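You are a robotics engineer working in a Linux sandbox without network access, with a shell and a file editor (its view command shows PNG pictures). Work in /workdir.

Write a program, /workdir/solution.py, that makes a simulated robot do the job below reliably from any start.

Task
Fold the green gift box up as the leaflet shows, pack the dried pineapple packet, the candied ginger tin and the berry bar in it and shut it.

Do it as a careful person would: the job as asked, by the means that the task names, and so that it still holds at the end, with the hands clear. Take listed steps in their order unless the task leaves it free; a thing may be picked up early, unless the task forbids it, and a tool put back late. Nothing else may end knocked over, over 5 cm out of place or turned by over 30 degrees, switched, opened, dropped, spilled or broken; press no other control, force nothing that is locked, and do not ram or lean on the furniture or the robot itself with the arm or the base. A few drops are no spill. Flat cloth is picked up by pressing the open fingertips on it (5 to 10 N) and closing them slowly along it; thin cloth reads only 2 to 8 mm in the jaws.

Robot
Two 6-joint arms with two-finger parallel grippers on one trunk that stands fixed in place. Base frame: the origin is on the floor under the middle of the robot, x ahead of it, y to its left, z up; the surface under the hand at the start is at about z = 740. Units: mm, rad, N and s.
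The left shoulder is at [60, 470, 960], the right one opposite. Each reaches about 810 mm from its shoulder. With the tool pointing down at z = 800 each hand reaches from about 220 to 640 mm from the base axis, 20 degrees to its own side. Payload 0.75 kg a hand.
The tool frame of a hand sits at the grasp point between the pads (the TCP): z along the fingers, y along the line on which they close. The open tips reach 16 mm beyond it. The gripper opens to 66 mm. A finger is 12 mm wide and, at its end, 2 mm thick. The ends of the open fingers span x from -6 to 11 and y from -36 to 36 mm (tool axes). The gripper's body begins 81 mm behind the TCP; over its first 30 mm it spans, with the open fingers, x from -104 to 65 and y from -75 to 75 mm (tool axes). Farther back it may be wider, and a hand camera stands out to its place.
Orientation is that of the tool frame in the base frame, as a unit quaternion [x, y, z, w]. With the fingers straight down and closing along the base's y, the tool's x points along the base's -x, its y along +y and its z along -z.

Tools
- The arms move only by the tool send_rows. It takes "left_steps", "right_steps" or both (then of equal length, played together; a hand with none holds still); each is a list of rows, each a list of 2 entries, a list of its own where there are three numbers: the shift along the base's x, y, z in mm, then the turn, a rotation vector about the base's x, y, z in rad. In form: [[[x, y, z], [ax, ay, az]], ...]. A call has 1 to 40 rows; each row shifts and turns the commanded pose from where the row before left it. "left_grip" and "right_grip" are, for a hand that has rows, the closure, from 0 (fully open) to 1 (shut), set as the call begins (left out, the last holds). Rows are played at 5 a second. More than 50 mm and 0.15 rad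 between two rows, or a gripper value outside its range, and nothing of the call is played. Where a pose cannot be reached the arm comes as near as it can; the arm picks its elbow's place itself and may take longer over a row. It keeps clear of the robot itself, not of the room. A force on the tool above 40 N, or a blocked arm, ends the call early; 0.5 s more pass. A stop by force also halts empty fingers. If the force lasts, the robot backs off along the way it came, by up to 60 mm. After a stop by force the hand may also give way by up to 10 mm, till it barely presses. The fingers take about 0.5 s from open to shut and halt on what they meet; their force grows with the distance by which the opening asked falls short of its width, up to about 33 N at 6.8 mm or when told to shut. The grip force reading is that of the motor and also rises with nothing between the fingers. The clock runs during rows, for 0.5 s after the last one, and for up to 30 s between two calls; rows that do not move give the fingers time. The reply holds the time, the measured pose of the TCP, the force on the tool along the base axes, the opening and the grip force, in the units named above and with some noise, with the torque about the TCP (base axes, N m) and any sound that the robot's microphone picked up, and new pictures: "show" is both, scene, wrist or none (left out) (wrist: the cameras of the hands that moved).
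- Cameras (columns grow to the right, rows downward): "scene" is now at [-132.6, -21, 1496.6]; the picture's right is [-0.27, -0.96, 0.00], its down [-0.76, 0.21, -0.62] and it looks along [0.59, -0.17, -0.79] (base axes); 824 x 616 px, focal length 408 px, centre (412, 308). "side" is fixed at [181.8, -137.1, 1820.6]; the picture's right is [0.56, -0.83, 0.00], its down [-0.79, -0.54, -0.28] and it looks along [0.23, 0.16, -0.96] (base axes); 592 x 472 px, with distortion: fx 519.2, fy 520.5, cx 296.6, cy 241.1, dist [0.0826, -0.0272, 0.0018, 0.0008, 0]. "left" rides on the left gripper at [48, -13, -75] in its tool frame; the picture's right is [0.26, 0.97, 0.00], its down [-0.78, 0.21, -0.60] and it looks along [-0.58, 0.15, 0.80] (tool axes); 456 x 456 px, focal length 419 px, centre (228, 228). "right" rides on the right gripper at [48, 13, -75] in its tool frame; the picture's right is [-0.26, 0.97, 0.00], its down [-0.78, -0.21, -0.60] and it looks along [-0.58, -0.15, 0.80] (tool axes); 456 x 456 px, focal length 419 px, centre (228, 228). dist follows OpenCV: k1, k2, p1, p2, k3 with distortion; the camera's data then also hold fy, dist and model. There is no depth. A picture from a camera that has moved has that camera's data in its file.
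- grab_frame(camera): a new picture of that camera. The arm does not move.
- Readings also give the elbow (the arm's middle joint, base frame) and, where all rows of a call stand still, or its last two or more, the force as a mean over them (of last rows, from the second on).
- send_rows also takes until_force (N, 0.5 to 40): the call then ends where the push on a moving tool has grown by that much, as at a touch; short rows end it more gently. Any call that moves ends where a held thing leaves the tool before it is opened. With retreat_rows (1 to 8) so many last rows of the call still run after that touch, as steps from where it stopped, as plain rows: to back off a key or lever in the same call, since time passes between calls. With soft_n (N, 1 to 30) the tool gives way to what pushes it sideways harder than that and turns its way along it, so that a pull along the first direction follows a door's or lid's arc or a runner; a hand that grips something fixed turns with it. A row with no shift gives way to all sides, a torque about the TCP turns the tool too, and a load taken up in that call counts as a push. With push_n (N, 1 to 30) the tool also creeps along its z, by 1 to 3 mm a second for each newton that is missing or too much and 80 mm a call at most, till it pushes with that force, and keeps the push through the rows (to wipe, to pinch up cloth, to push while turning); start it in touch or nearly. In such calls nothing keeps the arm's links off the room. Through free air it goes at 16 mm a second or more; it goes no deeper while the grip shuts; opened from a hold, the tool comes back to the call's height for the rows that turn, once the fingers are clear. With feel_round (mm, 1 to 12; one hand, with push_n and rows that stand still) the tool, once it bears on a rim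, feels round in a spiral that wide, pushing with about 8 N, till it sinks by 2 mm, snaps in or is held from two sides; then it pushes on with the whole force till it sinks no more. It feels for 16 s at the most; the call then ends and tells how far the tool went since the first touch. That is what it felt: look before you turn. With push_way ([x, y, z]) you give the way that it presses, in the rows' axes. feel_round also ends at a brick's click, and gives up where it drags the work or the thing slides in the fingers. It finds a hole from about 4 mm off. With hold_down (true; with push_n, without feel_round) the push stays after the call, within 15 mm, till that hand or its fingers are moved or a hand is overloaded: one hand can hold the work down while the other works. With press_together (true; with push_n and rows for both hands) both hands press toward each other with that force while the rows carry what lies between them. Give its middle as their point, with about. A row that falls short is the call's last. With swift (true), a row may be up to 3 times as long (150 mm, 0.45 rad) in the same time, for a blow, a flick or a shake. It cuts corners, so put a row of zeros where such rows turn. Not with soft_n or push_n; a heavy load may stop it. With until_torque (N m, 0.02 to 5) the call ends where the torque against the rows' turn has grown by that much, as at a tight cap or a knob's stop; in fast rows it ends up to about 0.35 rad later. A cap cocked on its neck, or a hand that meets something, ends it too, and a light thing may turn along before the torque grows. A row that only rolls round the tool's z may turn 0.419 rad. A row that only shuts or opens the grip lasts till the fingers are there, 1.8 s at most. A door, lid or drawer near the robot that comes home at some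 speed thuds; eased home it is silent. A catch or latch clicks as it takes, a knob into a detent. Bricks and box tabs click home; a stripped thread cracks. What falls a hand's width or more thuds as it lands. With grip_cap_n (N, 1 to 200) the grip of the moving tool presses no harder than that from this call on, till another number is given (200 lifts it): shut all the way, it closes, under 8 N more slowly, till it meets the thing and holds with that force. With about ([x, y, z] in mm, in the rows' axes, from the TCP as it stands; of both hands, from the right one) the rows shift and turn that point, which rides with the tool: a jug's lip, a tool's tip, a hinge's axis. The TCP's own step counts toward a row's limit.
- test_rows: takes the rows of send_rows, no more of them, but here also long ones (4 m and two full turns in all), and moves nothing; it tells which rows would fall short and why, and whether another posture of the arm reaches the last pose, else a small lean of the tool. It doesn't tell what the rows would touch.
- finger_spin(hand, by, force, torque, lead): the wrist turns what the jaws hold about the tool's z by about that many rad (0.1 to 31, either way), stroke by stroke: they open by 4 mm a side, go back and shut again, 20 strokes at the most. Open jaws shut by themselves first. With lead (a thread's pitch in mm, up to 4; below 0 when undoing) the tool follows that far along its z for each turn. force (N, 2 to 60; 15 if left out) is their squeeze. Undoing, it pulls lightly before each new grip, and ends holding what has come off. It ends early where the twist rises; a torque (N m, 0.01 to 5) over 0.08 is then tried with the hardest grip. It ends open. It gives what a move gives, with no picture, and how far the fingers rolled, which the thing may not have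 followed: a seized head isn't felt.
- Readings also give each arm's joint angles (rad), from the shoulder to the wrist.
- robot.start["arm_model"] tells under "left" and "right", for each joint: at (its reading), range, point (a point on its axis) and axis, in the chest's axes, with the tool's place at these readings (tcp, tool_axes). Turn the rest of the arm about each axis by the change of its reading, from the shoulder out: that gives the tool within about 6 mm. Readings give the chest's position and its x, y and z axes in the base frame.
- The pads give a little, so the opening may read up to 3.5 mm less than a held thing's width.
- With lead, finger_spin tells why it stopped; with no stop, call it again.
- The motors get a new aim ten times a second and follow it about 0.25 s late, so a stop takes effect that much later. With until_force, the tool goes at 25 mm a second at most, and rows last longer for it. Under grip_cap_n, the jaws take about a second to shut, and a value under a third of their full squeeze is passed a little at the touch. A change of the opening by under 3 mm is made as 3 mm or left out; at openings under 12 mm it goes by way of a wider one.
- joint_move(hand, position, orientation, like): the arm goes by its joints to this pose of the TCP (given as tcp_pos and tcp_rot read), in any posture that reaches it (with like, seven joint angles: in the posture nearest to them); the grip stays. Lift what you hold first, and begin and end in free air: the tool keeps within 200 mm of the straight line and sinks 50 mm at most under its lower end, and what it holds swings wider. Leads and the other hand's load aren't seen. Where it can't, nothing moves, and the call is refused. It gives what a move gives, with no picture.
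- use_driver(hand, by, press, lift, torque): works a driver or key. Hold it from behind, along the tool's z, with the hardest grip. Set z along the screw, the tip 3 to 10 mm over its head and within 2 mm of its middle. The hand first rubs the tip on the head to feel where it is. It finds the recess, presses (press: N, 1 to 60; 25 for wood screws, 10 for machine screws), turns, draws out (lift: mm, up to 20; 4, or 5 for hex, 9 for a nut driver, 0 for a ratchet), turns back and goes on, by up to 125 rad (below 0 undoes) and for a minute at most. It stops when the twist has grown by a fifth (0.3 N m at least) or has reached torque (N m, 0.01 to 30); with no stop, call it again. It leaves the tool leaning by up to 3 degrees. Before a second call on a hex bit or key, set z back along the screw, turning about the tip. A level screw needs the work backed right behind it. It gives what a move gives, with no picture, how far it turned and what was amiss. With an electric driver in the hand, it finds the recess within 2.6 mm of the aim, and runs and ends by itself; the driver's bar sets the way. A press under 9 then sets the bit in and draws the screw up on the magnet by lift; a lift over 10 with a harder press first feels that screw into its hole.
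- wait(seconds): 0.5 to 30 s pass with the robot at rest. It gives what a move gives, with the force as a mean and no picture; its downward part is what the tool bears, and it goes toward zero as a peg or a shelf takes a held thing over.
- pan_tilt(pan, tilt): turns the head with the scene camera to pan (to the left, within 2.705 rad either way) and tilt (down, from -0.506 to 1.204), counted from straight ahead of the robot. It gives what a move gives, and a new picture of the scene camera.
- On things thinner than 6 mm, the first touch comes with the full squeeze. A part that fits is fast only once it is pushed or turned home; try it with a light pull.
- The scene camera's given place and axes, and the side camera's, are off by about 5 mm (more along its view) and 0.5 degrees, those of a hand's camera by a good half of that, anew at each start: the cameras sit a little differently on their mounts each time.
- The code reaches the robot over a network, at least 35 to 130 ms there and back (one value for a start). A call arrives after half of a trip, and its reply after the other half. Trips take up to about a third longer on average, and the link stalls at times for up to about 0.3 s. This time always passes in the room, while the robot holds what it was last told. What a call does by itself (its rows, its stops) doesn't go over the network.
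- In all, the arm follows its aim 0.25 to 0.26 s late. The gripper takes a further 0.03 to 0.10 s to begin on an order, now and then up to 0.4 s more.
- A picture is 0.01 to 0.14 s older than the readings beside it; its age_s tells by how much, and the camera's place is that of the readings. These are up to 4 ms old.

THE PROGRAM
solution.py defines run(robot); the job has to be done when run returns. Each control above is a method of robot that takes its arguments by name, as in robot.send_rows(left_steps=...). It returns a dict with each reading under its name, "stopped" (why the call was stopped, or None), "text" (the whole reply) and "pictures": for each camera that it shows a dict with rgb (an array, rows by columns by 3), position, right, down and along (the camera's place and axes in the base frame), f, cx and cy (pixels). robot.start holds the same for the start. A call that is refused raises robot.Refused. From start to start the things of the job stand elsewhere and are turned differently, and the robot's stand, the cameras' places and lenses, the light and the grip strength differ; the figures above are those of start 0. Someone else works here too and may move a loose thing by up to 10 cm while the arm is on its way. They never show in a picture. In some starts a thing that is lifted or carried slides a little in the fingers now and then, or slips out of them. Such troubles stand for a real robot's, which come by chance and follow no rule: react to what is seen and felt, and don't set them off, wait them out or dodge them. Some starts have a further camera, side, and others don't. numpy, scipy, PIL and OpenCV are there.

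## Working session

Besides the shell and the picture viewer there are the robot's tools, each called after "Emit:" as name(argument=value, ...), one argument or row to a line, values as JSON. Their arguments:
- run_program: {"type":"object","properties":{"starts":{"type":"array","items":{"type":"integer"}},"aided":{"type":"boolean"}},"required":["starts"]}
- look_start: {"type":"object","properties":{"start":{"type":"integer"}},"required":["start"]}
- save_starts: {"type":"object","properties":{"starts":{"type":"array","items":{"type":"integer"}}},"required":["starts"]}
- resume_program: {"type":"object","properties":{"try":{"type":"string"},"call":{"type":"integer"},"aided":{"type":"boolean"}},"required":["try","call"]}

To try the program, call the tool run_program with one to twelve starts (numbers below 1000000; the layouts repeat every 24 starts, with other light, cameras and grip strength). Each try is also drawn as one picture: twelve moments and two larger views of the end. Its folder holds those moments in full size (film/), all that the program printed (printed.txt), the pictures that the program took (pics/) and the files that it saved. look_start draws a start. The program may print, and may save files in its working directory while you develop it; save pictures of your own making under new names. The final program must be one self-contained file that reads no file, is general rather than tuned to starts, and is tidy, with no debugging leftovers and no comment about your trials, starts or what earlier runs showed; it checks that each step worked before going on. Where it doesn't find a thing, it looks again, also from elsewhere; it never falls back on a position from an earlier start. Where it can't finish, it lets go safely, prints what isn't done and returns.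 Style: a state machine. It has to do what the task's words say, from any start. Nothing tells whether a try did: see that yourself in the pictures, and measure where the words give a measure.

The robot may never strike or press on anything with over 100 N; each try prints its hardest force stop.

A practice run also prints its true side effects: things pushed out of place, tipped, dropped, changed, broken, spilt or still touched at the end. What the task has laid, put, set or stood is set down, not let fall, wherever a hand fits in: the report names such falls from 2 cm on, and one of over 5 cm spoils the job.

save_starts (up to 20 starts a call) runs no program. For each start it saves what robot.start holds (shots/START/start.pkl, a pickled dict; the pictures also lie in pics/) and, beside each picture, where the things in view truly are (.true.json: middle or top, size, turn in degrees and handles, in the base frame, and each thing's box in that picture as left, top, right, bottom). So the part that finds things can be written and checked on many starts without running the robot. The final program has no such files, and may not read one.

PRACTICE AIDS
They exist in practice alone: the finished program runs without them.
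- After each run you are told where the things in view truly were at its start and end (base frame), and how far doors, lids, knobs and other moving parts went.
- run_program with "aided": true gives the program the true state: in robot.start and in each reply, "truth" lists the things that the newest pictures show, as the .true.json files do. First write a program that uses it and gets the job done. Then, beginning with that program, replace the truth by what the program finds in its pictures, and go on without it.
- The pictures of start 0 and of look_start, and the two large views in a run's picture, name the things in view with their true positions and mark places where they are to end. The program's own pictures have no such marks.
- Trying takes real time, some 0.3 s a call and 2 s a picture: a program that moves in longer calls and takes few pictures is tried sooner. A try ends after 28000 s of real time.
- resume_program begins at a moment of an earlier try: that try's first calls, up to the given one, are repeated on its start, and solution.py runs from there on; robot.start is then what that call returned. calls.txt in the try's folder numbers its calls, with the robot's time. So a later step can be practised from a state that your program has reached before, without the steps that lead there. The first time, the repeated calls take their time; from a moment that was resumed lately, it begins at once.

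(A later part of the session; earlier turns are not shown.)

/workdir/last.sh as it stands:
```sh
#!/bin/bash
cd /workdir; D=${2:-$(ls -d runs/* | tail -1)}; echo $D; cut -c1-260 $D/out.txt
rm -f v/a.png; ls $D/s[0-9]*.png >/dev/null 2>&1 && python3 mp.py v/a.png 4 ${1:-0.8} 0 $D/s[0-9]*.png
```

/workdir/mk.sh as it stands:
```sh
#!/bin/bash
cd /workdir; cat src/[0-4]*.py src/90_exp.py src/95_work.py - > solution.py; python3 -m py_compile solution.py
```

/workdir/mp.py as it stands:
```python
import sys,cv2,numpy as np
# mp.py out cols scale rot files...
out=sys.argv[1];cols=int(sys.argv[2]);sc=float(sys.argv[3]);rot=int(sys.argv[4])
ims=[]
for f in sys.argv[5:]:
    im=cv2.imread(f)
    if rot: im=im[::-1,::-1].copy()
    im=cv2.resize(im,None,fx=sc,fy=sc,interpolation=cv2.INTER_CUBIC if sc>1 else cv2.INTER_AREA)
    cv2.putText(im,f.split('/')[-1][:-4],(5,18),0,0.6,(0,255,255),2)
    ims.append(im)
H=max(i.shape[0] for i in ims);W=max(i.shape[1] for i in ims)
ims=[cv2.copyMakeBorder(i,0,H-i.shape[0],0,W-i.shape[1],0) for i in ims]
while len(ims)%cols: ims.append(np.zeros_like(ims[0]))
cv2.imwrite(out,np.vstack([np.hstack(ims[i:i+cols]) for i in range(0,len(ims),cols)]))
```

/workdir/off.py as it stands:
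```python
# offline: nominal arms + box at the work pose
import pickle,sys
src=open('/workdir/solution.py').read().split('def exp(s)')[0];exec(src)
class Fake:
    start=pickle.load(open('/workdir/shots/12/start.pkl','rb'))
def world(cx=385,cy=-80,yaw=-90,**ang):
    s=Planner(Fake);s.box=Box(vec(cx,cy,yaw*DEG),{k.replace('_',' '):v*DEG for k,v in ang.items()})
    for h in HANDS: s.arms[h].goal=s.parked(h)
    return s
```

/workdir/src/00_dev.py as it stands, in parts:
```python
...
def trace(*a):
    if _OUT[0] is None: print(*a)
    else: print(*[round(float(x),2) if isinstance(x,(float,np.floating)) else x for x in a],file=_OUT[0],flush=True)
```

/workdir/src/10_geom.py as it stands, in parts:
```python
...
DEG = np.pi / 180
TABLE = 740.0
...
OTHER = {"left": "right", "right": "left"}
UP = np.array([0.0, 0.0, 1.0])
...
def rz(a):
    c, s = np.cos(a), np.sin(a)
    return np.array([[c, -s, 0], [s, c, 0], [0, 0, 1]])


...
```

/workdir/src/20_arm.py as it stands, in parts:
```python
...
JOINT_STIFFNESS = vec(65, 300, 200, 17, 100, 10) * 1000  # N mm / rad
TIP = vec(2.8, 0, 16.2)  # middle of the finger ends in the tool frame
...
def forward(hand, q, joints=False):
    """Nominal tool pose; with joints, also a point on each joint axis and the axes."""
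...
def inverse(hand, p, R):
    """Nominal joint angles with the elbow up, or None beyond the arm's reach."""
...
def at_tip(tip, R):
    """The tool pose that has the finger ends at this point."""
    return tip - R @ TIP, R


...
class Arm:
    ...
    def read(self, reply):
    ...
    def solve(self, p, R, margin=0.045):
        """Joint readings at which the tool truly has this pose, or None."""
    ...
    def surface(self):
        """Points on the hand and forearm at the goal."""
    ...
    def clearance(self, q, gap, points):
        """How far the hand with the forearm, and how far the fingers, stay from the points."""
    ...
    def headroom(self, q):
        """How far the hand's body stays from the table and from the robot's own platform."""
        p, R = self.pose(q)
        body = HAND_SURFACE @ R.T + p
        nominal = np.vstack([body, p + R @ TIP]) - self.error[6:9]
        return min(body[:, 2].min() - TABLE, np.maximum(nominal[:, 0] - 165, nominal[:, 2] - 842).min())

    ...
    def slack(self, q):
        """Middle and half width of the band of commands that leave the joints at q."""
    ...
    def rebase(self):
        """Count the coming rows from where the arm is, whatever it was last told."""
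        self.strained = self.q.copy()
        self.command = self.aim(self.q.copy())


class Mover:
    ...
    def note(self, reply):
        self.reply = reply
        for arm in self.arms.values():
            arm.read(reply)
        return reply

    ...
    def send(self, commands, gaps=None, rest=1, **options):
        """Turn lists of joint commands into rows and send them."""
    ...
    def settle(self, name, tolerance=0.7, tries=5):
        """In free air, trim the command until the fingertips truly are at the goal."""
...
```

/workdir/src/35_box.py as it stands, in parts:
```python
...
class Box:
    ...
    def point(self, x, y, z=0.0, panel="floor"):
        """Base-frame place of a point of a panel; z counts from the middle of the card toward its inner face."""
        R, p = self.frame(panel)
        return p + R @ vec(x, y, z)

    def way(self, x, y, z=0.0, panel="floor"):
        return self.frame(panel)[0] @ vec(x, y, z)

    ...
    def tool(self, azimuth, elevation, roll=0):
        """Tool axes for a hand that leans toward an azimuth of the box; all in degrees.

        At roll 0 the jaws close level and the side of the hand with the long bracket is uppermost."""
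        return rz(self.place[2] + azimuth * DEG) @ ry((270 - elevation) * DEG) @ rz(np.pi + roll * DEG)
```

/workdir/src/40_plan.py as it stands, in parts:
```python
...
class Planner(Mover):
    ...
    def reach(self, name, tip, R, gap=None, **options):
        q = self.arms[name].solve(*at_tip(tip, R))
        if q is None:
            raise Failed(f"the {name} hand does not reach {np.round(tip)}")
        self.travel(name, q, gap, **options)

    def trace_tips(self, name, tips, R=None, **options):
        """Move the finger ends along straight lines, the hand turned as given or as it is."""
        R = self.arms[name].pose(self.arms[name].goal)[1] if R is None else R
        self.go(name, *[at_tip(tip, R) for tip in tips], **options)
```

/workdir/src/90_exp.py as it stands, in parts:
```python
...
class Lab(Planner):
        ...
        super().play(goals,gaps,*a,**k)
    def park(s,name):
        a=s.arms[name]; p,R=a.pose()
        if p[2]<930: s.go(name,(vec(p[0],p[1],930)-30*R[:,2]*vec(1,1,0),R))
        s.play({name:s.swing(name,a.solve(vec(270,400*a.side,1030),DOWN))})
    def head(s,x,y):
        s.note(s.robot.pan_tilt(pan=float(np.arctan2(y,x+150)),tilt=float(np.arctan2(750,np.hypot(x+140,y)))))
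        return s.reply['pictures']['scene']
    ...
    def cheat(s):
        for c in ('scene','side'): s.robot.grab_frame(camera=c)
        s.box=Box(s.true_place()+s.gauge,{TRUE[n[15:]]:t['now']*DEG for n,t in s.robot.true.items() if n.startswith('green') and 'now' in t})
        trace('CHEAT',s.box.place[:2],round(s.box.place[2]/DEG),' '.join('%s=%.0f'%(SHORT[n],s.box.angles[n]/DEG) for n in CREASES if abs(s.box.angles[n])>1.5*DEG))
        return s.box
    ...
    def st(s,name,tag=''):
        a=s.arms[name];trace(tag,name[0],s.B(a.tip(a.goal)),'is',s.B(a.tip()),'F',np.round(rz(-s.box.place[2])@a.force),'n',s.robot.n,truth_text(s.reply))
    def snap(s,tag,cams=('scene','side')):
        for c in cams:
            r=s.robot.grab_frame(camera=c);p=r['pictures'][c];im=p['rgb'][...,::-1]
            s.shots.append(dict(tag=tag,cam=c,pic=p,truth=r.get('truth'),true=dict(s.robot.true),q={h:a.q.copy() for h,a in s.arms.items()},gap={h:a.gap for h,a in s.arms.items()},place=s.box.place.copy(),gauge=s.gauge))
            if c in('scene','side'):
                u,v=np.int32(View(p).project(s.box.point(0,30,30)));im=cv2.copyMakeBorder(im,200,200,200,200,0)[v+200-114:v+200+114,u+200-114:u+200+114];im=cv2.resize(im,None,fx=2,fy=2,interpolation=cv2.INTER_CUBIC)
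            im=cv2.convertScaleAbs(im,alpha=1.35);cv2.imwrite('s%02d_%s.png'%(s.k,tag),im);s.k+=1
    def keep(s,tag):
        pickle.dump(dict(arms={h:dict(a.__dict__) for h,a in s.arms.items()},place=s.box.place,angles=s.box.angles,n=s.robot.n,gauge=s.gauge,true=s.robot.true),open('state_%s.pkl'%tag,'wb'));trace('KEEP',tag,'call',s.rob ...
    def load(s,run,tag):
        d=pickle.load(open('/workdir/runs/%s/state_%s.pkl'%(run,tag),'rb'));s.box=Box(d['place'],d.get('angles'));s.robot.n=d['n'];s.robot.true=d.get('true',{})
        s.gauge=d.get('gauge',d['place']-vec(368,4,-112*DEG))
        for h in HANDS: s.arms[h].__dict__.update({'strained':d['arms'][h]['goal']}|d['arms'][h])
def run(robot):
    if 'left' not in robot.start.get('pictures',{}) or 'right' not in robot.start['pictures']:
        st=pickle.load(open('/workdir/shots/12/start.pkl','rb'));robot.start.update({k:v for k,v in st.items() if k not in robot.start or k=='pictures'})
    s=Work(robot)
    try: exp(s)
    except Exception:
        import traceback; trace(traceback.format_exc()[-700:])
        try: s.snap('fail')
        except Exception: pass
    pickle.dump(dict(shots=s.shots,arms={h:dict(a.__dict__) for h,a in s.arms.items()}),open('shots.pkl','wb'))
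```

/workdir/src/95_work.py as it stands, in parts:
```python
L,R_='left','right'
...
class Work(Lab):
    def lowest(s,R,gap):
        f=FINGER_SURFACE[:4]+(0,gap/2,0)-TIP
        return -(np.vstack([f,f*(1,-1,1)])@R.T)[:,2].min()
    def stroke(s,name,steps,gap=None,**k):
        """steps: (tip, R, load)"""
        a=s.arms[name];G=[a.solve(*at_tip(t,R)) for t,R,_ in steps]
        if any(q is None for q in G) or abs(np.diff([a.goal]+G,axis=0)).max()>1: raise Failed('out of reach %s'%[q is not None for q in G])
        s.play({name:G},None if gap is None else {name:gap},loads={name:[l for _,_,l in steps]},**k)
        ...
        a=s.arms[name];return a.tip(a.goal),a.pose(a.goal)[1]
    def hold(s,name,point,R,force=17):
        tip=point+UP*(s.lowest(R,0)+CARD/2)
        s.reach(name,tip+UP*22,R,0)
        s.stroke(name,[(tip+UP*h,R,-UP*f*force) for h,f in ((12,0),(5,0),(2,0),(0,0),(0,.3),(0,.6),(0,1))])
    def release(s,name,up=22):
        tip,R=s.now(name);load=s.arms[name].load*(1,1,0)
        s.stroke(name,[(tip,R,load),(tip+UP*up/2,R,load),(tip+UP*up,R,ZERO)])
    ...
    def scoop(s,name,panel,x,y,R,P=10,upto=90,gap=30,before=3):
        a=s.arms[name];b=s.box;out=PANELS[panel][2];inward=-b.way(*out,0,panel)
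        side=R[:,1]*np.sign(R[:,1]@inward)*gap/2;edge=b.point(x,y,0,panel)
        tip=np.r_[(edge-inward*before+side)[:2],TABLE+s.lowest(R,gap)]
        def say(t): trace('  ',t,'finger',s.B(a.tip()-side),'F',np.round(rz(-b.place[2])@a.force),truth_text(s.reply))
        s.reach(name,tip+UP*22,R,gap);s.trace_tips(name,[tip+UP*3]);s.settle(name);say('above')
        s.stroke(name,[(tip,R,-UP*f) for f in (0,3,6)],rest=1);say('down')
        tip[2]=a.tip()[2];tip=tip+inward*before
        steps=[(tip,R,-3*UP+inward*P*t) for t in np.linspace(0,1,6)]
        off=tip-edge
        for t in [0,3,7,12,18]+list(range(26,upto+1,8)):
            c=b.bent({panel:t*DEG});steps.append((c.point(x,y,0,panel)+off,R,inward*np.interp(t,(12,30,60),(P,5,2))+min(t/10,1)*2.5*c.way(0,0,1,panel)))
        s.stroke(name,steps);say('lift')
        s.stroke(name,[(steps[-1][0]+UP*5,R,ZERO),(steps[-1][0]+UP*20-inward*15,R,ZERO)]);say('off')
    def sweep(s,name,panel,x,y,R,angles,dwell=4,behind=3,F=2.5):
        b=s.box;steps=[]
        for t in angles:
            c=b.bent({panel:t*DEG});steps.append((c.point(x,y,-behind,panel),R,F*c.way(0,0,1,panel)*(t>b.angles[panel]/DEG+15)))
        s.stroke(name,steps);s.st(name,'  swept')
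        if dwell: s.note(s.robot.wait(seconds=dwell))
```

```bash
cd /workdir; sed -i "s#^src=.*#import os;src=''.join(open('/workdir/src/'+f).read() for f in sorted(os.listdir('/workdir/src')));exec(src)#" off.py; cat >> off.py <<'E'
def put(s,h,tip,R,gap=0):
    a=s.arms[h];q=a.solve(*at_tip(tip,R))
    if q is None: return 'X'
    a.goal=q;a.gap=gap;o=s.arms[OTHER[h]]
    return 'hands %d box %d/%d fixed %d'%(min(a.clearance(q,gap,o.surface())),*a.clearance(q,gap,s.box.surface()),a.headroom(q)),np.round(q,1)
E
python3 - <<'E'
exec(open('off.py').read())
s=world(392,-94);b=s.box;a=s.arms[L]
for az,el in ((-170,50),(-150,50),(-150,60),(-170,45)):
    q=a.solve(*at_tip(b.point(0,42,2),b.tool(az,el,-90)))
    if q is None: print('x');continue
    p,R,pts,ax=forward(L,q,True);J=np.vstack([np.cross(ax,p-pts).T,ax.T])
    fr=a.slack(q)[1]*JOINT_STIFFNESS;print(az,el,q,'fric',fr/1000);print((rz(-b.place[2])@np.linalg.inv(J.T)[:3])*fr)
    Jt=rz(-b.place[2])@np.cross(ax,p+R@TIP-pts).T;print('K',np.linalg.inv(Jt/JOINT_STIFFNESS@Jt.T).round(2).tolist())
E
python3 mp.py v/a.png 2 1 0 runs/029_start12/s0*.png
```

```text
-170 50 [-0.88  1.06  1.01 -0.67  0.54 -0.56] fric [0.09 5.13 1.39 0.04 0.28 0.02]
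[[ -0.1   15.53  -8.9    0.18   0.56  -0.12]
 [  0.13  12.83  -7.35   0.08   0.82  -0.03]
 [ -0.   -11.16   1.08   0.06   0.31  -0.04]]
K [[2.72, 1.66, -1.7], [1.66, 1.2, -1.09], [-1.7, -1.09, 1.48]]
-150 50 [-0.96  1.01  1.13 -0.18  0.31 -1.34] fric [0.09 5.02 1.36 0.04 0.28 0.02]
[[ -0.1   14.13  -8.13   0.16   0.83  -0.1 ]
 [  0.14   9.81  -5.64  -0.08   0.67   0.06]
 [ -0.   -10.97   0.95   0.03   0.41  -0.02]]
K [[3.16, 1.99, -2.04], [1.99, 1.44, -1.34], [-2.04, -1.34, 1.74]]
-150 60 [-0.97  1.09  0.89 -0.07  0.65 -1.45] fric [0.09 5.18 1.42 0.04 0.28 0.02]
[[ -0.09  20.17 -11.36   0.05   1.13  -0.04]
 [  0.13  13.86  -7.81  -0.04   0.82   0.04]
 [ -0.   -10.41   0.73   0.01   0.42  -0.  ]]
K [[2.45, 1.54, -1.55], [1.54, 1.14, -1.03], [-1.55, -1.03, 1.42]]
-170 45 [-0.87  1.05  1.1  -0.94  0.46 -0.3 ] fric [0.09 5.07 1.36 0.04 0.28 0.02]
[[ -0.11  13.56  -7.83   0.23   0.28  -0.15]
 [  0.13  11.49  -6.64   0.15   0.7   -0.07]
 [ -0.   -11.48   1.22   0.09   0.23  -0.05]]
K [[2.99, 1.82, -1.85], [1.82, 1.29, -1.18], [-1.85, -1.18, 1.56]]
```

View /workdir/v/a.png

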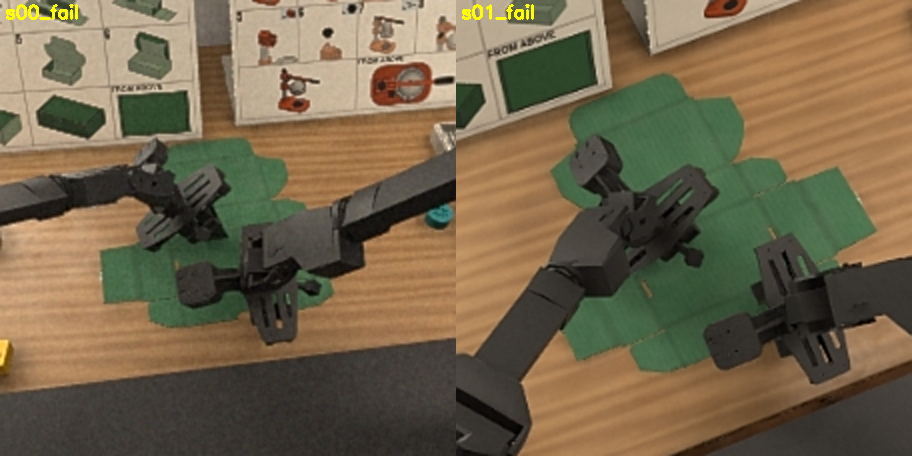

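```bash
cd /workdir; python3 - <<'E'
p='src/95_work.py';s=open(p).read()
s=s.replace("for f in (0,3,6)],rest=1);say('down')","for f in (0,2,4)],rest=1);say('down')")
s=s.replace("steps=[(tip,R,-3*UP+inward*P*t) for t in np.linspace(0,1,6)]","steps=[(tip,R,-(4+3*t)*UP+inward*P*t) for t in np.linspace(0,1,5)]+[(tip,R,-f*UP+inward*P) for f in (5,3,1.5)]")
s=s.replace("force=17","force=12")
s=s.replace("s.stroke(name,steps);say('lift')","s.stroke(name,steps);say('lift');s.st(OTHER[name],'     hold')")
open(p,'w').write(s)
E
./mk.sh <<'E'
def exp(s):
    s.load('029_start12','B');s.head(400,-80);b=s.cheat();s.release(L)
    s.hold(L,b.point(0,42),b.tool(-160,50,-90));s.st(L,'hold');s.keep('B')
    s.scoop(R_,'front',25,-101,b.tool(-90,75,-90));b=s.cheat()
    R=b.tool(-80,60,-90)
    s.reach(R_,b.point(25,-112,14),R,0);s.sweep(R_,'front',25,-92,R,range(20,161,10));s.trace_tips(R_,[b.point(25,-30,45),b.point(25,-75,60)]);b=s.cheat();s.snap('front');s.keep('front')
    s.release(L);s.hold(L,b.point(-45,140),b.tool(-150,50,-90));s.st(L,'hold')
    s.scoop(R_,'right wing',119.2,158,b.tool(0,75,90));b=s.cheat();s.keep('wing')
E
```

```text
(no output)
```

Emit:
resume_program(
  try="029_start12",
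  call=41,
  aided=true,
)

```text
start 12: the program ran to its end; ended at 146 s after 16 calls; force stops 1, the hardest at 40 N; side effects: giftbox is still touched; picture: runs/031_start12/film.png
truly, at the start (base frame, mm): green gift box middle [368.0, 4.0, 741.0], turned -112.0 degrees; dried pineapple packet middle [271.0, 241.0, 753.0], turned 171.0 degrees; green gift box inside top [371.0, 3.0, 742.0], turned -112.0 degrees; candied ginger tin middle [461.0, 250.0, 753.0], turned 5.0 degrees; berry bar middle [565.0, 259.0, 750.0], turned 122.0 degrees; lamp post middle [531.0, 348.0, 835.0], turned -90.0 degrees; lamp post middle [531.0, 402.0, 835.0], turned -90.0 degrees; green gift box right outer wall middle [326.0, -99.0, 741.0], turned to -0.0 degrees (shut 90.0, open 0.0); kale marker middle [415.0, 375.0, 775.0], turned -90.0 degrees; basil marker middle [465.0, 375.0, 775.0], turned -90.0 degrees; green gift box right wall top middle [316.0, -124.0, 741.0], turned to -0.0 degrees (shut 90.0, open 0.0); green gift box back wall middle [438.0, -24.0, 741.0], turned to -0.0 degrees (shut 90.0, open 0.0); green gift box right back ear middle [398.0, -121.0, 741.0], turned to 0.0 degrees (shut 90.0, open 0.0); green gift box front wall middle [297.0, 32.0, 741.0], turned to 0.0 degrees (shut 90.0, open 0.0); green gift box right front ear middle [259.0, -66.0, 741.0], turned to -0.0 degrees (shut 90.0, open 0.0); chard marker middle [365.0, 375.0, 775.0], turned -90.0 degrees
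truly, at the end (base frame, mm): green gift box middle [397.0, -103.0, 741.0], turned -86.0 degrees; dried pineapple packet middle [271.0, 241.0, 753.0], turned 171.0 degrees; green gift box inside top [401.0, -103.0, 742.0], turned -86.0 degrees; candied ginger tin middle [461.0, 250.0, 753.0], turned 5.0 degrees; berry bar middle [565.0, 259.0, 750.0], turned 122.0 degrees; green gift box front wall middle [321.0, -109.0, 741.0], turned to 0.9 degrees (shut 90.0, open 0.0); green gift box back wall middle [472.0, -97.0, 741.0], turned to 0.1 degrees (shut 90.0, open 0.0); green gift box right front ear middle [331.0, -214.0, 741.0], turned to 0.0 degrees (shut 90.0, open 0.0); green gift box left back ear middle [463.0, 8.0, 741.0], turned to 0.8 degrees (shut 90.0, open 0.0); green gift box left outer wall middle [388.0, 8.0, 741.0], turned to 0.5 degrees (shut 90.0, open 0.0); green gift box lid middle [547.0, -91.0, 741.0], turned to -0.0 degrees (shut 90.0, open 0.0); green gift box right back ear middle [479.0, -202.0, 741.0], turned to 0.6 degrees (shut 90.0, open 0.0); green gift box right outer wall middle [405.0, -214.0, 741.0], turned to 0.2 degrees (shut 90.0, open 0.0); green gift box left front ear middle [314.0, -4.0, 741.0], turned to 0.0 degrees (shut 90.0, open 0.0); green gift box left wall top middle [386.0, 35.0, 741.0], turned to 0.6 degrees (shut 90.0, open 0.0); green gift box left lid wing middle [541.0, 4.0, 741.0], turned to 0.0 degrees (shut 90.0, open 0.0)
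truly, parts that move: green gift box right outer wall turns from 90 (shut) to 0 (open) degrees: -0 at the start, -0 to 0.2 on the way, 0.2 at the end; green gift box right wall top turns from 90 (shut) to 0 (open) degrees: -0 at the start, -0 to 1 on the way, 0.5 at the end; green gift box back wall turns from 90 (shut) to 0 (open) degrees: -0 at the start, -0 to 0.2 on the way, 0.1 at the end; green gift box right back ear turns from 90 (shut) to 0 (open) degrees: 0 at the start, 0 to 0.6 on the way, 0.6 at the end; green gift box front wall turns from 90 (shut) to 0 (open) degrees: 0 at the start, 0 to 0.9 on the way, 0.9 at the end; green gift box right front ear turns from 90 (shut) to 0 (open) degrees: -0 at the start, -0 to 0.1 on the way, 0 at the end; green gift box right inner wall turns from 90 (shut) to 0 (open) degrees: -0 at the start, -0 to -0 on the way, -0 at the end; green gift box lid turns from 90 (shut) to 0 (open) degrees: -0.1 at the start, -0.1 to -0 on the way, -0 at the end
```

```bash
cd /workdir; ./last.sh
```

```text
runs/031_start12
CHEAT [391.77 -93.79] -89 
hold l [-0.  42.   2.7] is [-0.6 42.1  1.7] F [ 5.  4. 16.] n 47 ~386,-104,741/-89/0
KEEP B call 47
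   above finger [  25.1 -103.8    3.2] F [ 1. -2.  2.] ~386,-104,741/-89/0
   down finger [  25.8 -104.    -0.7] F [-1.  1.  8.] ~386,-104,741/-89/0
   TEXT 55 stops so far: 1, the hardest at 40 N
   TEXT 55 stopped in row 9 (left hand): the force on the tool passed its limit at 40 N (the readings are from after the stop); the commanded pose is now the measured one
 else {name:gap},loads={name:[l for _,_,l in steps]},**k)
    ~~~~~~^^^^^^^^^^^^^^^^^^^^^^^^^^^^^^^^^^^^^^^^^^^^^^^^^^^^^^^^^^^^^^^^^^^^^^^^^^^^^^^^^^^^^^
  File "solution.py", line 815, in play
    super().play(goals,gaps,*a,**k)
    ~~~~~~~~~~~~^^^^^^^^^^^^^^^^^^^
  File "solution.py", line 339, in play
    self.send(commands, gaps, rest, **options)
    ~~~~~~~~~^^^^^^^^^^^^^^^^^^^^^^^^^^^^^^^^^
  File "solution.py", line 360, in send
    raise Failed(f"a move was stopped: {reply['stopped']}")
<run_path>.Failed: a move was stopped: stopped in row 9 (left hand): the force on the tool passed its limit at 40 N (the readings are from after the stop); the commanded pose is now the measured one
```

```bash
cd /workdir; ./mk.sh <<'E'
def exp(s):
    s.load('031_start12','B');s.head(400,-80);b=s.cheat()
    R=b.tool(-90,75,-90);name=R_;a=s.arms[R_];inward=b.way(0,1);side=R[:,1]*np.sign(R[:,1]@inward)*15
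    tip=np.r_[(b.point(25,-104)+side)[:2],TABLE+s.lowest(R,30)]
    s.reach(name,tip+UP*22,R,30);s.trace_tips(name,[tip+UP*3]);s.settle(name);s.st(L)
    s.stroke(name,[(tip,R,-UP*f) for f in (0,2,4)],rest=1);s.st(R_)
    tip[2]=a.tip()[2];tip=tip+inward*3
    try:
      for P,N in ((3,5),(6,6),(8,6),(10,7),(10,5),(10,3),(10,1.5),(10,0),(10,-1.5),(10,-3),(10,-5)):
        s.stroke(name,[(tip,R,-N*UP+inward*P)]);s.st(R_,'%d %d'%(P,N));s.st(L,'    ')
    except Failed: trace(s.reply['text'][:700])
E
```

```text
(no output)
```

Emit:
resume_program(
  try="031_start12",
  call=47,
  aided=true,
)

```text
start 12: the program ran to its end; ended at 157 s after 22 calls; force stops 0; side effects: giftbox is still touched; picture: runs/032_start12/film.png
truly, at the start (base frame, mm): green gift box middle [368.0, 4.0, 741.0], turned -112.0 degrees; dried pineapple packet middle [271.0, 241.0, 753.0], turned 171.0 degrees; green gift box inside top [371.0, 3.0, 742.0], turned -112.0 degrees; candied ginger tin middle [461.0, 250.0, 753.0], turned 5.0 degrees; berry bar middle [565.0, 259.0, 750.0], turned 122.0 degrees; lamp post middle [531.0, 348.0, 835.0], turned -90.0 degrees; lamp post middle [531.0, 402.0, 835.0], turned -90.0 degrees; green gift box right outer wall middle [326.0, -99.0, 741.0], turned to -0.0 degrees (shut 90.0, open 0.0); kale marker middle [415.0, 375.0, 775.0], turned -90.0 degrees; basil marker middle [465.0, 375.0, 775.0], turned -90.0 degrees; green gift box right wall top middle [316.0, -124.0, 741.0], turned to -0.0 degrees (shut 90.0, open 0.0); green gift box back wall middle [438.0, -24.0, 741.0], turned to -0.0 degrees (shut 90.0, open 0.0); green gift box right back ear middle [398.0, -121.0, 741.0], turned to 0.0 degrees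 (shut 90.0, open 0.0); green gift box front wall middle [297.0, 32.0, 741.0], turned to 0.0 degrees (shut 90.0, open 0.0); green gift box right front ear middle [259.0, -66.0, 741.0], turned to -0.0 degrees (shut 90.0, open 0.0); chard marker middle [365.0, 375.0, 775.0], turned -90.0 degrees
truly, at the end (base frame, mm): green gift box middle [397.0, -102.0, 741.0], turned -85.0 degrees; dried pineapple packet middle [271.0, 241.0, 753.0], turned 171.0 degrees; green gift box inside top [401.0, -102.0, 742.0], turned -85.0 degrees; candied ginger tin middle [461.0, 250.0, 753.0], turned 5.0 degrees; berry bar middle [565.0, 259.0, 750.0], turned 122.0 degrees; green gift box front wall middle [322.0, -109.0, 742.0], turned to 2.2 degrees (shut 90.0, open 0.0); green gift box back wall middle [473.0, -96.0, 741.0], turned to 0.1 degrees (shut 90.0, open 0.0); green gift box right front ear middle [332.0, -214.0, 742.0], turned to 0.3 degrees (shut 90.0, open 0.0); green gift box left back ear middle [462.0, 9.0, 741.0], turned to 0.1 degrees (shut 90.0, open 0.0); green gift box left outer wall middle [387.0, 8.0, 741.0], turned to 0.7 degrees (shut 90.0, open 0.0); green gift box lid middle [547.0, -89.0, 741.0], turned to -0.1 degrees (shut 90.0, open 0.0); green gift box right back ear middle [480.0, -201.0, 741.0], turned to 0.4 degrees (shut 90.0, open 0.0); green gift box left front ear middle [314.0, -4.0, 742.0], turned to 0.0 degrees (shut 90.0, open 0.0); green gift box right outer wall middle [406.0, -213.0, 741.0], turned to 0.3 degrees (shut 90.0, open 0.0); green gift box left wall top middle [385.0, 36.0, 742.0], turned to 0.6 degrees (shut 90.0, open 0.0); green gift box left lid wing middle [541.0, 6.0, 741.0], turned to 0.0 degrees (shut 90.0, open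 0.0)
truly, parts that move: green gift box right outer wall turns from 90 (shut) to 0 (open) degrees: -0 at the start, -0 to 0.3 on the way, 0.3 at the end; green gift box right wall top turns from 90 (shut) to 0 (open) degrees: -0 at the start, -0 to 1 on the way, 1 at the end; green gift box back wall turns from 90 (shut) to 0 (open) degrees: -0 at the start, -0 to 0.2 on the way, 0.1 at the end; green gift box right back ear turns from 90 (shut) to 0 (open) degrees: 0 at the start, 0 to 0.4 on the way, 0.4 at the end; green gift box front wall turns from 90 (shut) to 0 (open) degrees: 0 at the start, 0 to 2.2 on the way, 2.2 at the end; green gift box right front ear turns from 90 (shut) to 0 (open) degrees: -0 at the start, -0 to 0.3 on the way, 0.3 at the end; green gift box right inner wall turns from 90 (shut) to 0 (open) degrees: -0 at the start, -0 to -0 on the way, -0 at the end; green gift box lid turns from 90 (shut) to 0 (open) degrees: -0.1 at the start, -0.2 to -0 on the way, -0.1 at the end
```

```bash
cd /workdir; ./last.sh
```

```text
runs/032_start12
CHEAT [391.77 -93.79] -89 
 l [-0.  42.   2.7] is [-1.  41.9  1.5] F [ 4.  3. 16.] n 57 ~386,-104,741/-89/0
 r [ 25.  -89.5   4.4] is [ 27.4 -90.8   3.2] F [ 2. -1.  8.] n 58 ~386,-104,741/-89/0
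3 5 r [ 25.  -86.5   3.2] is [ 26.5 -89.    3.6] F [  8. -11.  14.] n 59 ~386,-104,741/-89/0
     l [-0.  42.   2.7] is [-1.1 42.   1.4] F [ 5.  3. 15.] n 59 ~386,-104,741/-89/0
6 6 r [ 25.  -86.5   3.2] is [ 26.3 -88.5   3.7] F [  7. -14.  19.] n 60 ~386,-104,741/-89/0
     l [-0.  42.   2.7] is [-1.  42.1  1.5] F [ 5.  2. 14.] n 60 ~386,-104,741/-89/0
8 6 r [ 25.  -86.5   3.2] is [ 26.8 -81.    4.7] F [-1. -7. -1.] n 61 ~390,-104,741/-87/0
     l [-0.  42.   2.7] is [-2.8 44.4  1.7] F [ 3.  3. 14.] n 61 ~390,-104,741/-87/0
10 7 r [ 25.  -86.5   3.2] is [ 27.2 -78.6   4. ] F [  3. -10.   7.] n 62 ~392,-104,741/-87/0
     l [-0.  42.   2.7] is [-3.8 45.7  1.6] F [ 4.  3. 14.] n 62 ~392,-104,741/-87/0
10 5 r [ 25.  -86.5   3.2] is [ 27.8 -77.5   4.2] F [ 1. -8. -2.] n 63 ~393,-104,741/-86/0
     l [-0.  42.   2.7] is [-4.  46.3  1.5] F [ 3.  4. 15.] n 63 ~393,-104,741/-86/0
10 3 r [ 25.  -86.5   3.2] is [ 28.3 -76.3   4.7] F [ 1. -8. -2.] n 64 ~394,-103,741/-86/0
     l [-0.  42.   2.7] is [-4.7 47.2  1.5] F [ 3.  3. 16.] n 64 ~394,-103,741/-86/0
10 1 r [ 25.  -86.5   3.2] is [ 28.3 -74.4   5.3] F [ 0. -7. -0.] n 65 ~395,-103,741/-85/0
     l [-0.  42.   2.7] is [-5.3 48.4  1.5] F [ 3.  5. 15.] n 65 ~395,-103,741/-85/0
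10 0 r [ 25.  -86.5   3.2] is [ 28.1 -73.5   6.1] F [ 0. -8. -1.] n 66 ~396,-103,741/-85/0
     l [-0.  42.   2.7] is [-5.4 48.5  1.5] F [ 3.  3. 15.] n 66 ~396,-103,741/-85/0
10 -1 r [ 25.  -86.5   3.2] is [ 27.9 -73.    6.6] F [ 1. -8. -3.] n 67 ~396,-103,741/-85/0
     l [-0.  42.   2.7] is [-5.7 48.9  1.4] F [ 2.  3. 16.] n 67 ~396,-103,741/-85/0
10 -3 r [ 25.  -86.5   3.2] is [ 27.5 -72.4   7. ] F [ 1. -9. -2.] n 68 ~397,-102,741/-85/0
     l [-0.  42.   2.7] is [-6.3 49.4  1.4] F [ 3.  4. 16.] n 68 ~397,-102,741/-85/0
10 -5 r [ 25.  -86.5   3.2] is [ 27.1 -72.    7.7] F [  3. -11.  -2.] n 69 F=2 ~397,-102,741/-85/0
     l [-0.  42.   2.7] is [-6.4 49.8  1.4] F [ 1.  4. 17.] n 69 F=2 ~397,-102,741/-85/0
```

```bash
cd /workdir; python3 - <<'E'
p='src/90_exp.py';s=open(p).read()
s=s.replace("    def park(s,name):","""    def note(s,r):
        super().note(r)
        s.log.append({h:(a.command.copy(),a.q.copy(),a.force.copy(),np.array(r[h+'_torque']),a.load.copy(),a.goal.copy()) for h,a in s.arms.items()});return r
    def park(s,name):""").replace("s.k=0;","s.k=0; s.log=[];").replace("dict(shots=s.shots,","dict(shots=s.shots,log=s.log,")
open(p,'w').write(s)
E
./mk.sh <<'E'
def exp(s):
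    s.load('031_start12','B');b=s.box;s.watch=False
    s.release(L);a=s.arms[L]
    def raw(d):
        c=forward(L,a.command);s.send({L:[a.command,inverse(L,c[0]+d,c[1])]},rest=3)
    for d in [2]*8+[-2]*22+[2]*16: raw(d*UP)
    a.rebase()
E
cat > an10.py <<'E'
exec(open('off.py').read())
import glob
D=pickle.load(open(sorted(glob.glob('runs/*'))[-1]+'/shots.pkl','rb'))
for e in D['log']:
    c,q,F,T,l,g=e['left'];p,R,pts,ax=forward('left',q,True);tau=-(np.cross(ax,p-pts)@F/1000+ax@T)
    print('zc %.1f z %.1f'%(forward('left',c)[0][2],p[2]),'dq',((c-q)/DEG)[[0,1,2,4]],'tau',tau[[0,1,2,4]],'F',np.round(F))
E
```

```text
(no output)
```

Emit:
resume_program(
  try="031_start12",
  call=47,
  aided=true,
)

```text
start 12: the program ran to its end; ended at 200 s after 47 calls; force stops 0; side effects: none; picture: runs/033_start12/film.png
truly, at the start (base frame, mm): green gift box middle [368.0, 4.0, 741.0], turned -112.0 degrees; dried pineapple packet middle [271.0, 241.0, 753.0], turned 171.0 degrees; green gift box inside top [371.0, 3.0, 742.0], turned -112.0 degrees; candied ginger tin middle [461.0, 250.0, 753.0], turned 5.0 degrees; berry bar middle [565.0, 259.0, 750.0], turned 122.0 degrees; lamp post middle [531.0, 348.0, 835.0], turned -90.0 degrees; lamp post middle [531.0, 402.0, 835.0], turned -90.0 degrees; green gift box right outer wall middle [326.0, -99.0, 741.0], turned to -0.0 degrees (shut 90.0, open 0.0); kale marker middle [415.0, 375.0, 775.0], turned -90.0 degrees; basil marker middle [465.0, 375.0, 775.0], turned -90.0 degrees; green gift box right wall top middle [316.0, -124.0, 741.0], turned to -0.0 degrees (shut 90.0, open 0.0); green gift box back wall middle [438.0, -24.0, 741.0], turned to -0.0 degrees (shut 90.0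, open 0.0); green gift box right back ear middle [398.0, -121.0, 741.0], turned to 0.0 degrees (shut 90.0, open 0.0); green gift box front wall middle [297.0, 32.0, 741.0], turned to 0.0 degrees (shut 90.0, open 0.0); green gift box right front ear middle [259.0, -66.0, 741.0], turned to -0.0 degrees (shut 90.0, open 0.0); chard marker middle [365.0, 375.0, 775.0], turned -90.0 degrees
truly, at the end (base frame, mm): green gift box middle [386.0, -104.0, 741.0], turned -89.0 degrees; dried pineapple packet middle [271.0, 241.0, 753.0], turned 171.0 degrees; green gift box inside top [390.0, -104.0, 742.0], turned -89.0 degrees; candied ginger tin middle [461.0, 250.0, 753.0], turned 5.0 degrees; berry bar middle [565.0, 259.0, 750.0], turned 122.0 degrees; green gift box right outer wall middle [387.0, -215.0, 741.0], turned to 0.0 degrees (shut 90.0, open 0.0); green gift box right wall top middle [387.0, -242.0, 741.0], turned to 1.0 degrees (shut 90.0, open 0.0); green gift box back wall middle [462.0, -103.0, 741.0], turned to 0.0 degrees (shut 90.0, open 0.0); green gift box right inner wall middle [388.0, -269.0, 742.0], turned to -0.0 degrees (shut 90.0, open 0.0); green gift box right back ear middle [461.0, -209.0, 741.0], turned to 0.1 degrees (shut 90.0, open 0.0); green gift box right front ear middle [313.0, -210.0, 741.0], turned to 0.1 degrees (shut 90.0, open 0.0); green gift box left outer wall middle [384.0, 7.0, 741.0], turned to 0.2 degrees (shut 90.0, open 0.0); green gift box lid middle [537.0, -102.0, 741.0], turned to -0.0 degrees (shut 90.0, open 0.0); green gift box front wall middle [310.0, -105.0, 741.0], turned to 0.1 degrees (shut 90.0, open 0.0); green gift box right lid wing middle [539.0, -198.0, 741.0], turned to 0.0 degrees (shut 90.0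, open 0.0); green gift box left wall top middle [384.0, 34.0, 741.0], turned to 1.1 degrees (shut 90.0, open 0.0)
truly, parts that move: green gift box right outer wall turns from 90 (shut) to 0 (open) degrees: -0 at the start, -0 to -0 on the way, 0 at the end; green gift box right wall top turns from 90 (shut) to 0 (open) degrees: -0 at the start, -0 to 1 on the way, 1 at the end; green gift box back wall turns from 90 (shut) to 0 (open) degrees: -0 at the start, -0 to -0 on the way, 0 at the end; green gift box right back ear turns from 90 (shut) to 0 (open) degrees: 0 at the start, 0 to 0.1 on the way, 0.1 at the end; green gift box front wall turns from 90 (shut) to 0 (open) degrees: 0 at the start, 0 to 0.1 on the way, 0.1 at the end; green gift box right front ear turns from 90 (shut) to 0 (open) degrees: -0 at the start, -0 to 0.1 on the way, 0.1 at the end; green gift box right inner wall turns from 90 (shut) to 0 (open) degrees: -0 at the start, -0 to -0 on the way, -0 at the end; green gift box left outer wall turns from 90 (shut) to 0 (open) degrees: 0.2 at the start, 0.2 to 0.2 on the way, 0.2 at the end
```

```bash
cd /workdir; ./last.sh; python3 an10.py
```

```text
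runs/033_start12
zc 802.4 z 772.6 dq [-0.02 -2.53  0.02  0.04] tau [-0.49 -0.32  0.97  0.74] F [ 4. -4. -2.]
zc 804.4 z 774.5 dq [-0.07 -2.55  0.03 -0.06] tau [-0.62 -0.47  0.67  0.59] F [ 3. -4. -2.]
zc 806.4 z 776.6 dq [-0.06 -2.55  0.06 -0.08] tau [-0.67 -0.61  0.85  0.75] F [ 4. -5. -3.]
zc 808.4 z 778.7 dq [-0.04 -2.49 -0.04 -0.02] tau [-0.01 -0.72  0.5   0.47] F [ 2. -4. -2.]
zc 810.4 z 780.8 dq [-0.05 -2.49 -0.02 -0.04] tau [-0.61 -1.27  0.24  0.47] F [ 3. -4. -3.]
zc 812.4 z 783.1 dq [-0.04 -2.37 -0.25  0.15] tau [-0.26 -0.38  0.94  0.72] F [ 3. -5. -2.]
zc 814.4 z 784.9 dq [-0.05 -2.4  -0.18  0.01] tau [-0.42 -1.47  0.28  0.54] F [ 4. -4. -4.]
zc 816.4 z 787.7 dq [-0.03 -2.3  -0.22 -0.04] tau [ 0.1  -0.96  0.57  0.58] F [ 3. -5. -3.]
zc 818.4 z 790.2 dq [-0.01 -2.14 -0.43  0.02] tau [-0.26 -0.99  0.6   0.64] F [ 3. -5. -3.]
zc 816.4 z 790.4 dq [-0.02 -1.86 -0.54 -0.16] tau [-0.22 -1.    0.2   0.34] F [ 2. -3. -2.]
zc 814.4 z 790.8 dq [-0.04 -1.63 -0.55 -0.29] tau [-0.01 -0.55  0.1   0.13] F [ 1. -2. -1.]
zc 812.4 z 791.9 dq [ 0.   -1.39 -0.51 -0.18] tau [-0.41  0.05  0.68  0.41] F [ 2. -3. -1.]
zc 810.4 z 792.2 dq [-0.02 -1.19 -0.49 -0.34] tau [0.11 0.17 0.18 0.04] F [ 0. -0.  0.]
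zc 808.4 z 792.5 dq [ 0.01 -0.97 -0.52 -0.32] tau [-0.16  0.1  -0.02 -0.05] F [0. 0. 0.]
zc 806.4 z 792.7 dq [-0.02 -0.77 -0.51 -0.44] tau [ 0.34 -0.46 -0.8  -0.49] F [-2.  2.  0.]
zc 804.4 z 793.4 dq [-0.04 -0.62 -0.36 -0.46] tau [ 0.14  0.96  0.03 -0.22] F [-2.  2.  2.]
zc 802.4 z 791.7 dq [-0.02 -0.53 -0.51 -0.34] tau [ 0.34  0.75 -0.27 -0.39] F [-2.  3.  2.]
zc 800.4 z 790.5 dq [ 0.01 -0.49 -0.43 -0.45] tau [-0.34  0.99 -0.06 -0.24] F [-1.  3.  2.]
zc 798.4 z 790.5 dq [-0.03 -0.33 -0.44 -0.32] tau [-0.1   0.24 -0.21 -0.22] F [-1.  2.  1.]
zc 796.4 z 786.2 dq [-0.04 -0.5  -0.52 -0.28] tau [ 0.02  0.32 -0.24 -0.24] F [-1.  2.  1.]
zc 794.4 z 784.9 dq [-0.04 -0.42 -0.53 -0.35] tau [ 0.41  1.18  0.18 -0.18] F [-2.  2.  2.]
zc 792.4 z 783.4 dq [-0.02 -0.41 -0.44 -0.43] tau [ 0.4   0.75 -0.09 -0.27] F [-2.  2.  2.]
zc 790.4 z 781.4 dq [ 0.01 -0.38 -0.5  -0.38] tau [ 0.45  0.66 -0.03 -0.2 ] F [-2.  1.  2.]
zc 788.4 z 779.9 dq [-0.04 -0.28 -0.67 -0.22] tau [-0.02  0.45 -0.13 -0.21] F [-1.  2.  1.]
zc 786.4 z 778.0 dq [-0.02 -0.25 -0.71 -0.2 ] tau [ 0.79  1.37  0.44 -0.1 ] F [-2.  1.  3.]
zc 784.4 z 774.7 dq [-0.03 -0.37 -0.62 -0.45] tau [ 0.56  0.21 -0.62 -0.48] F [-3.  3.  1.]
zc 782.4 z 772.7 dq [-0.05 -0.39 -0.58 -0.49] tau [ 0.51  0.74 -0.22 -0.35] F [-2.  2.  2.]
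zc 780.4 z 770.2 dq [ 0.   -0.41 -0.66 -0.29] tau [ 0.87  0.19 -0.6  -0.52] F [-3.  2.  1.]
zc 778.4 z 767.7 dq [-0.05 -0.43 -0.65 -0.45] tau [ 0.26  0.35 -0.34 -0.34] F [-2.  2.  1.]
zc 776.4 z 765.4 dq [-0.03 -0.53 -0.52 -0.47] tau [ 0.01 -0.02 -0.89 -0.59] F [-2.  4.  1.]
zc 774.4 z 764.3 dq [-0.04 -0.33 -0.74 -0.46] tau [ 0.48  0.89  0.11 -0.17] F [-2.  1.  2.]
zc 776.4 z 764.3 dq [-0.02 -0.6  -0.61 -0.32] tau [ 0.31  0.29 -0.3  -0.3 ] F [-2.  2.  1.]
zc 778.4 z 764.3 dq [-0.02 -0.86 -0.52 -0.17] tau [-0.1  -0.02 -0.7  -0.38] F [-2.  3.  1.]
zc 780.4 z 764.0 dq [-0.03 -1.08 -0.54  0.02] tau [-0.57 -0.21 -0.16  0.03] F [ 0.  1. -0.]
zc 782.4 z 763.9 dq [-0.04 -1.31 -0.45 -0.01] tau [-0.13 -0.1   0.13  0.16] F [ 0. -1. -0.]
zc 784.4 z 763.8 dq [-0.02 -1.52 -0.42  0.09] tau [-0.57 -0.52  0.18  0.31] F [ 2. -2. -2.]
zc 786.4 z 763.3 dq [-0.04 -1.77 -0.35  0.07] tau [-0.42 -0.32  0.55  0.49] F [ 2. -3. -2.]
zc 788.4 z 763.1 dq [-0.01 -1.98 -0.27 -0.06] tau [-0.12 -0.38  0.17  0.21] F [ 1. -2. -1.]
zc 790.4 z 762.6 dq [-0.01 -2.11 -0.42 -0.02] tau [ 0.31 -0.96  0.33  0.34] F [ 2. -4. -3.]
zc 792.4 z 762.9 dq [-0.01 -2.29 -0.42  0.15] tau [-0.37 -0.81  0.41  0.48] F [ 3. -3. -3.]
zc 794.4 z 764.5 dq [ 0.01 -2.37 -0.34  0.15] tau [ 0.18 -1.38  0.05  0.3 ] F [ 2. -4. -3.]
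zc 796.4 z 765.6 dq [ 0.03 -2.45 -0.3   0.08] tau [-0.66 -0.58  0.71  0.64] F [ 4. -4. -2.]
zc 798.4 z 768.3 dq [ 0.01 -2.38 -0.29 -0.01] tau [-0.87 -1.45 -0.04  0.36] F [ 3. -3. -3.]
zc 800.4 z 771.0 dq [-0.02 -2.31 -0.35  0.09] tau [-0.44 -0.98  0.53  0.57] F [ 4. -4. -3.]
zc 802.4 z 771.5 dq [ 0.04 -2.46 -0.25 -0.03] tau [-0.56 -1.61 -0.3   0.21] F [ 2. -2. -3.]
zc 804.4 z 774.5 dq [ 0.03 -2.4  -0.27  0.12] tau [-0.64 -0.45  0.68  0.6 ] F [ 3. -3. -2.]
zc 806.4 z 774.5 dq [ 0.01 -2.54 -0.28  0.  ] tau [-0.22 -1.33  0.01  0.33] F [ 2. -3. -3.]
```

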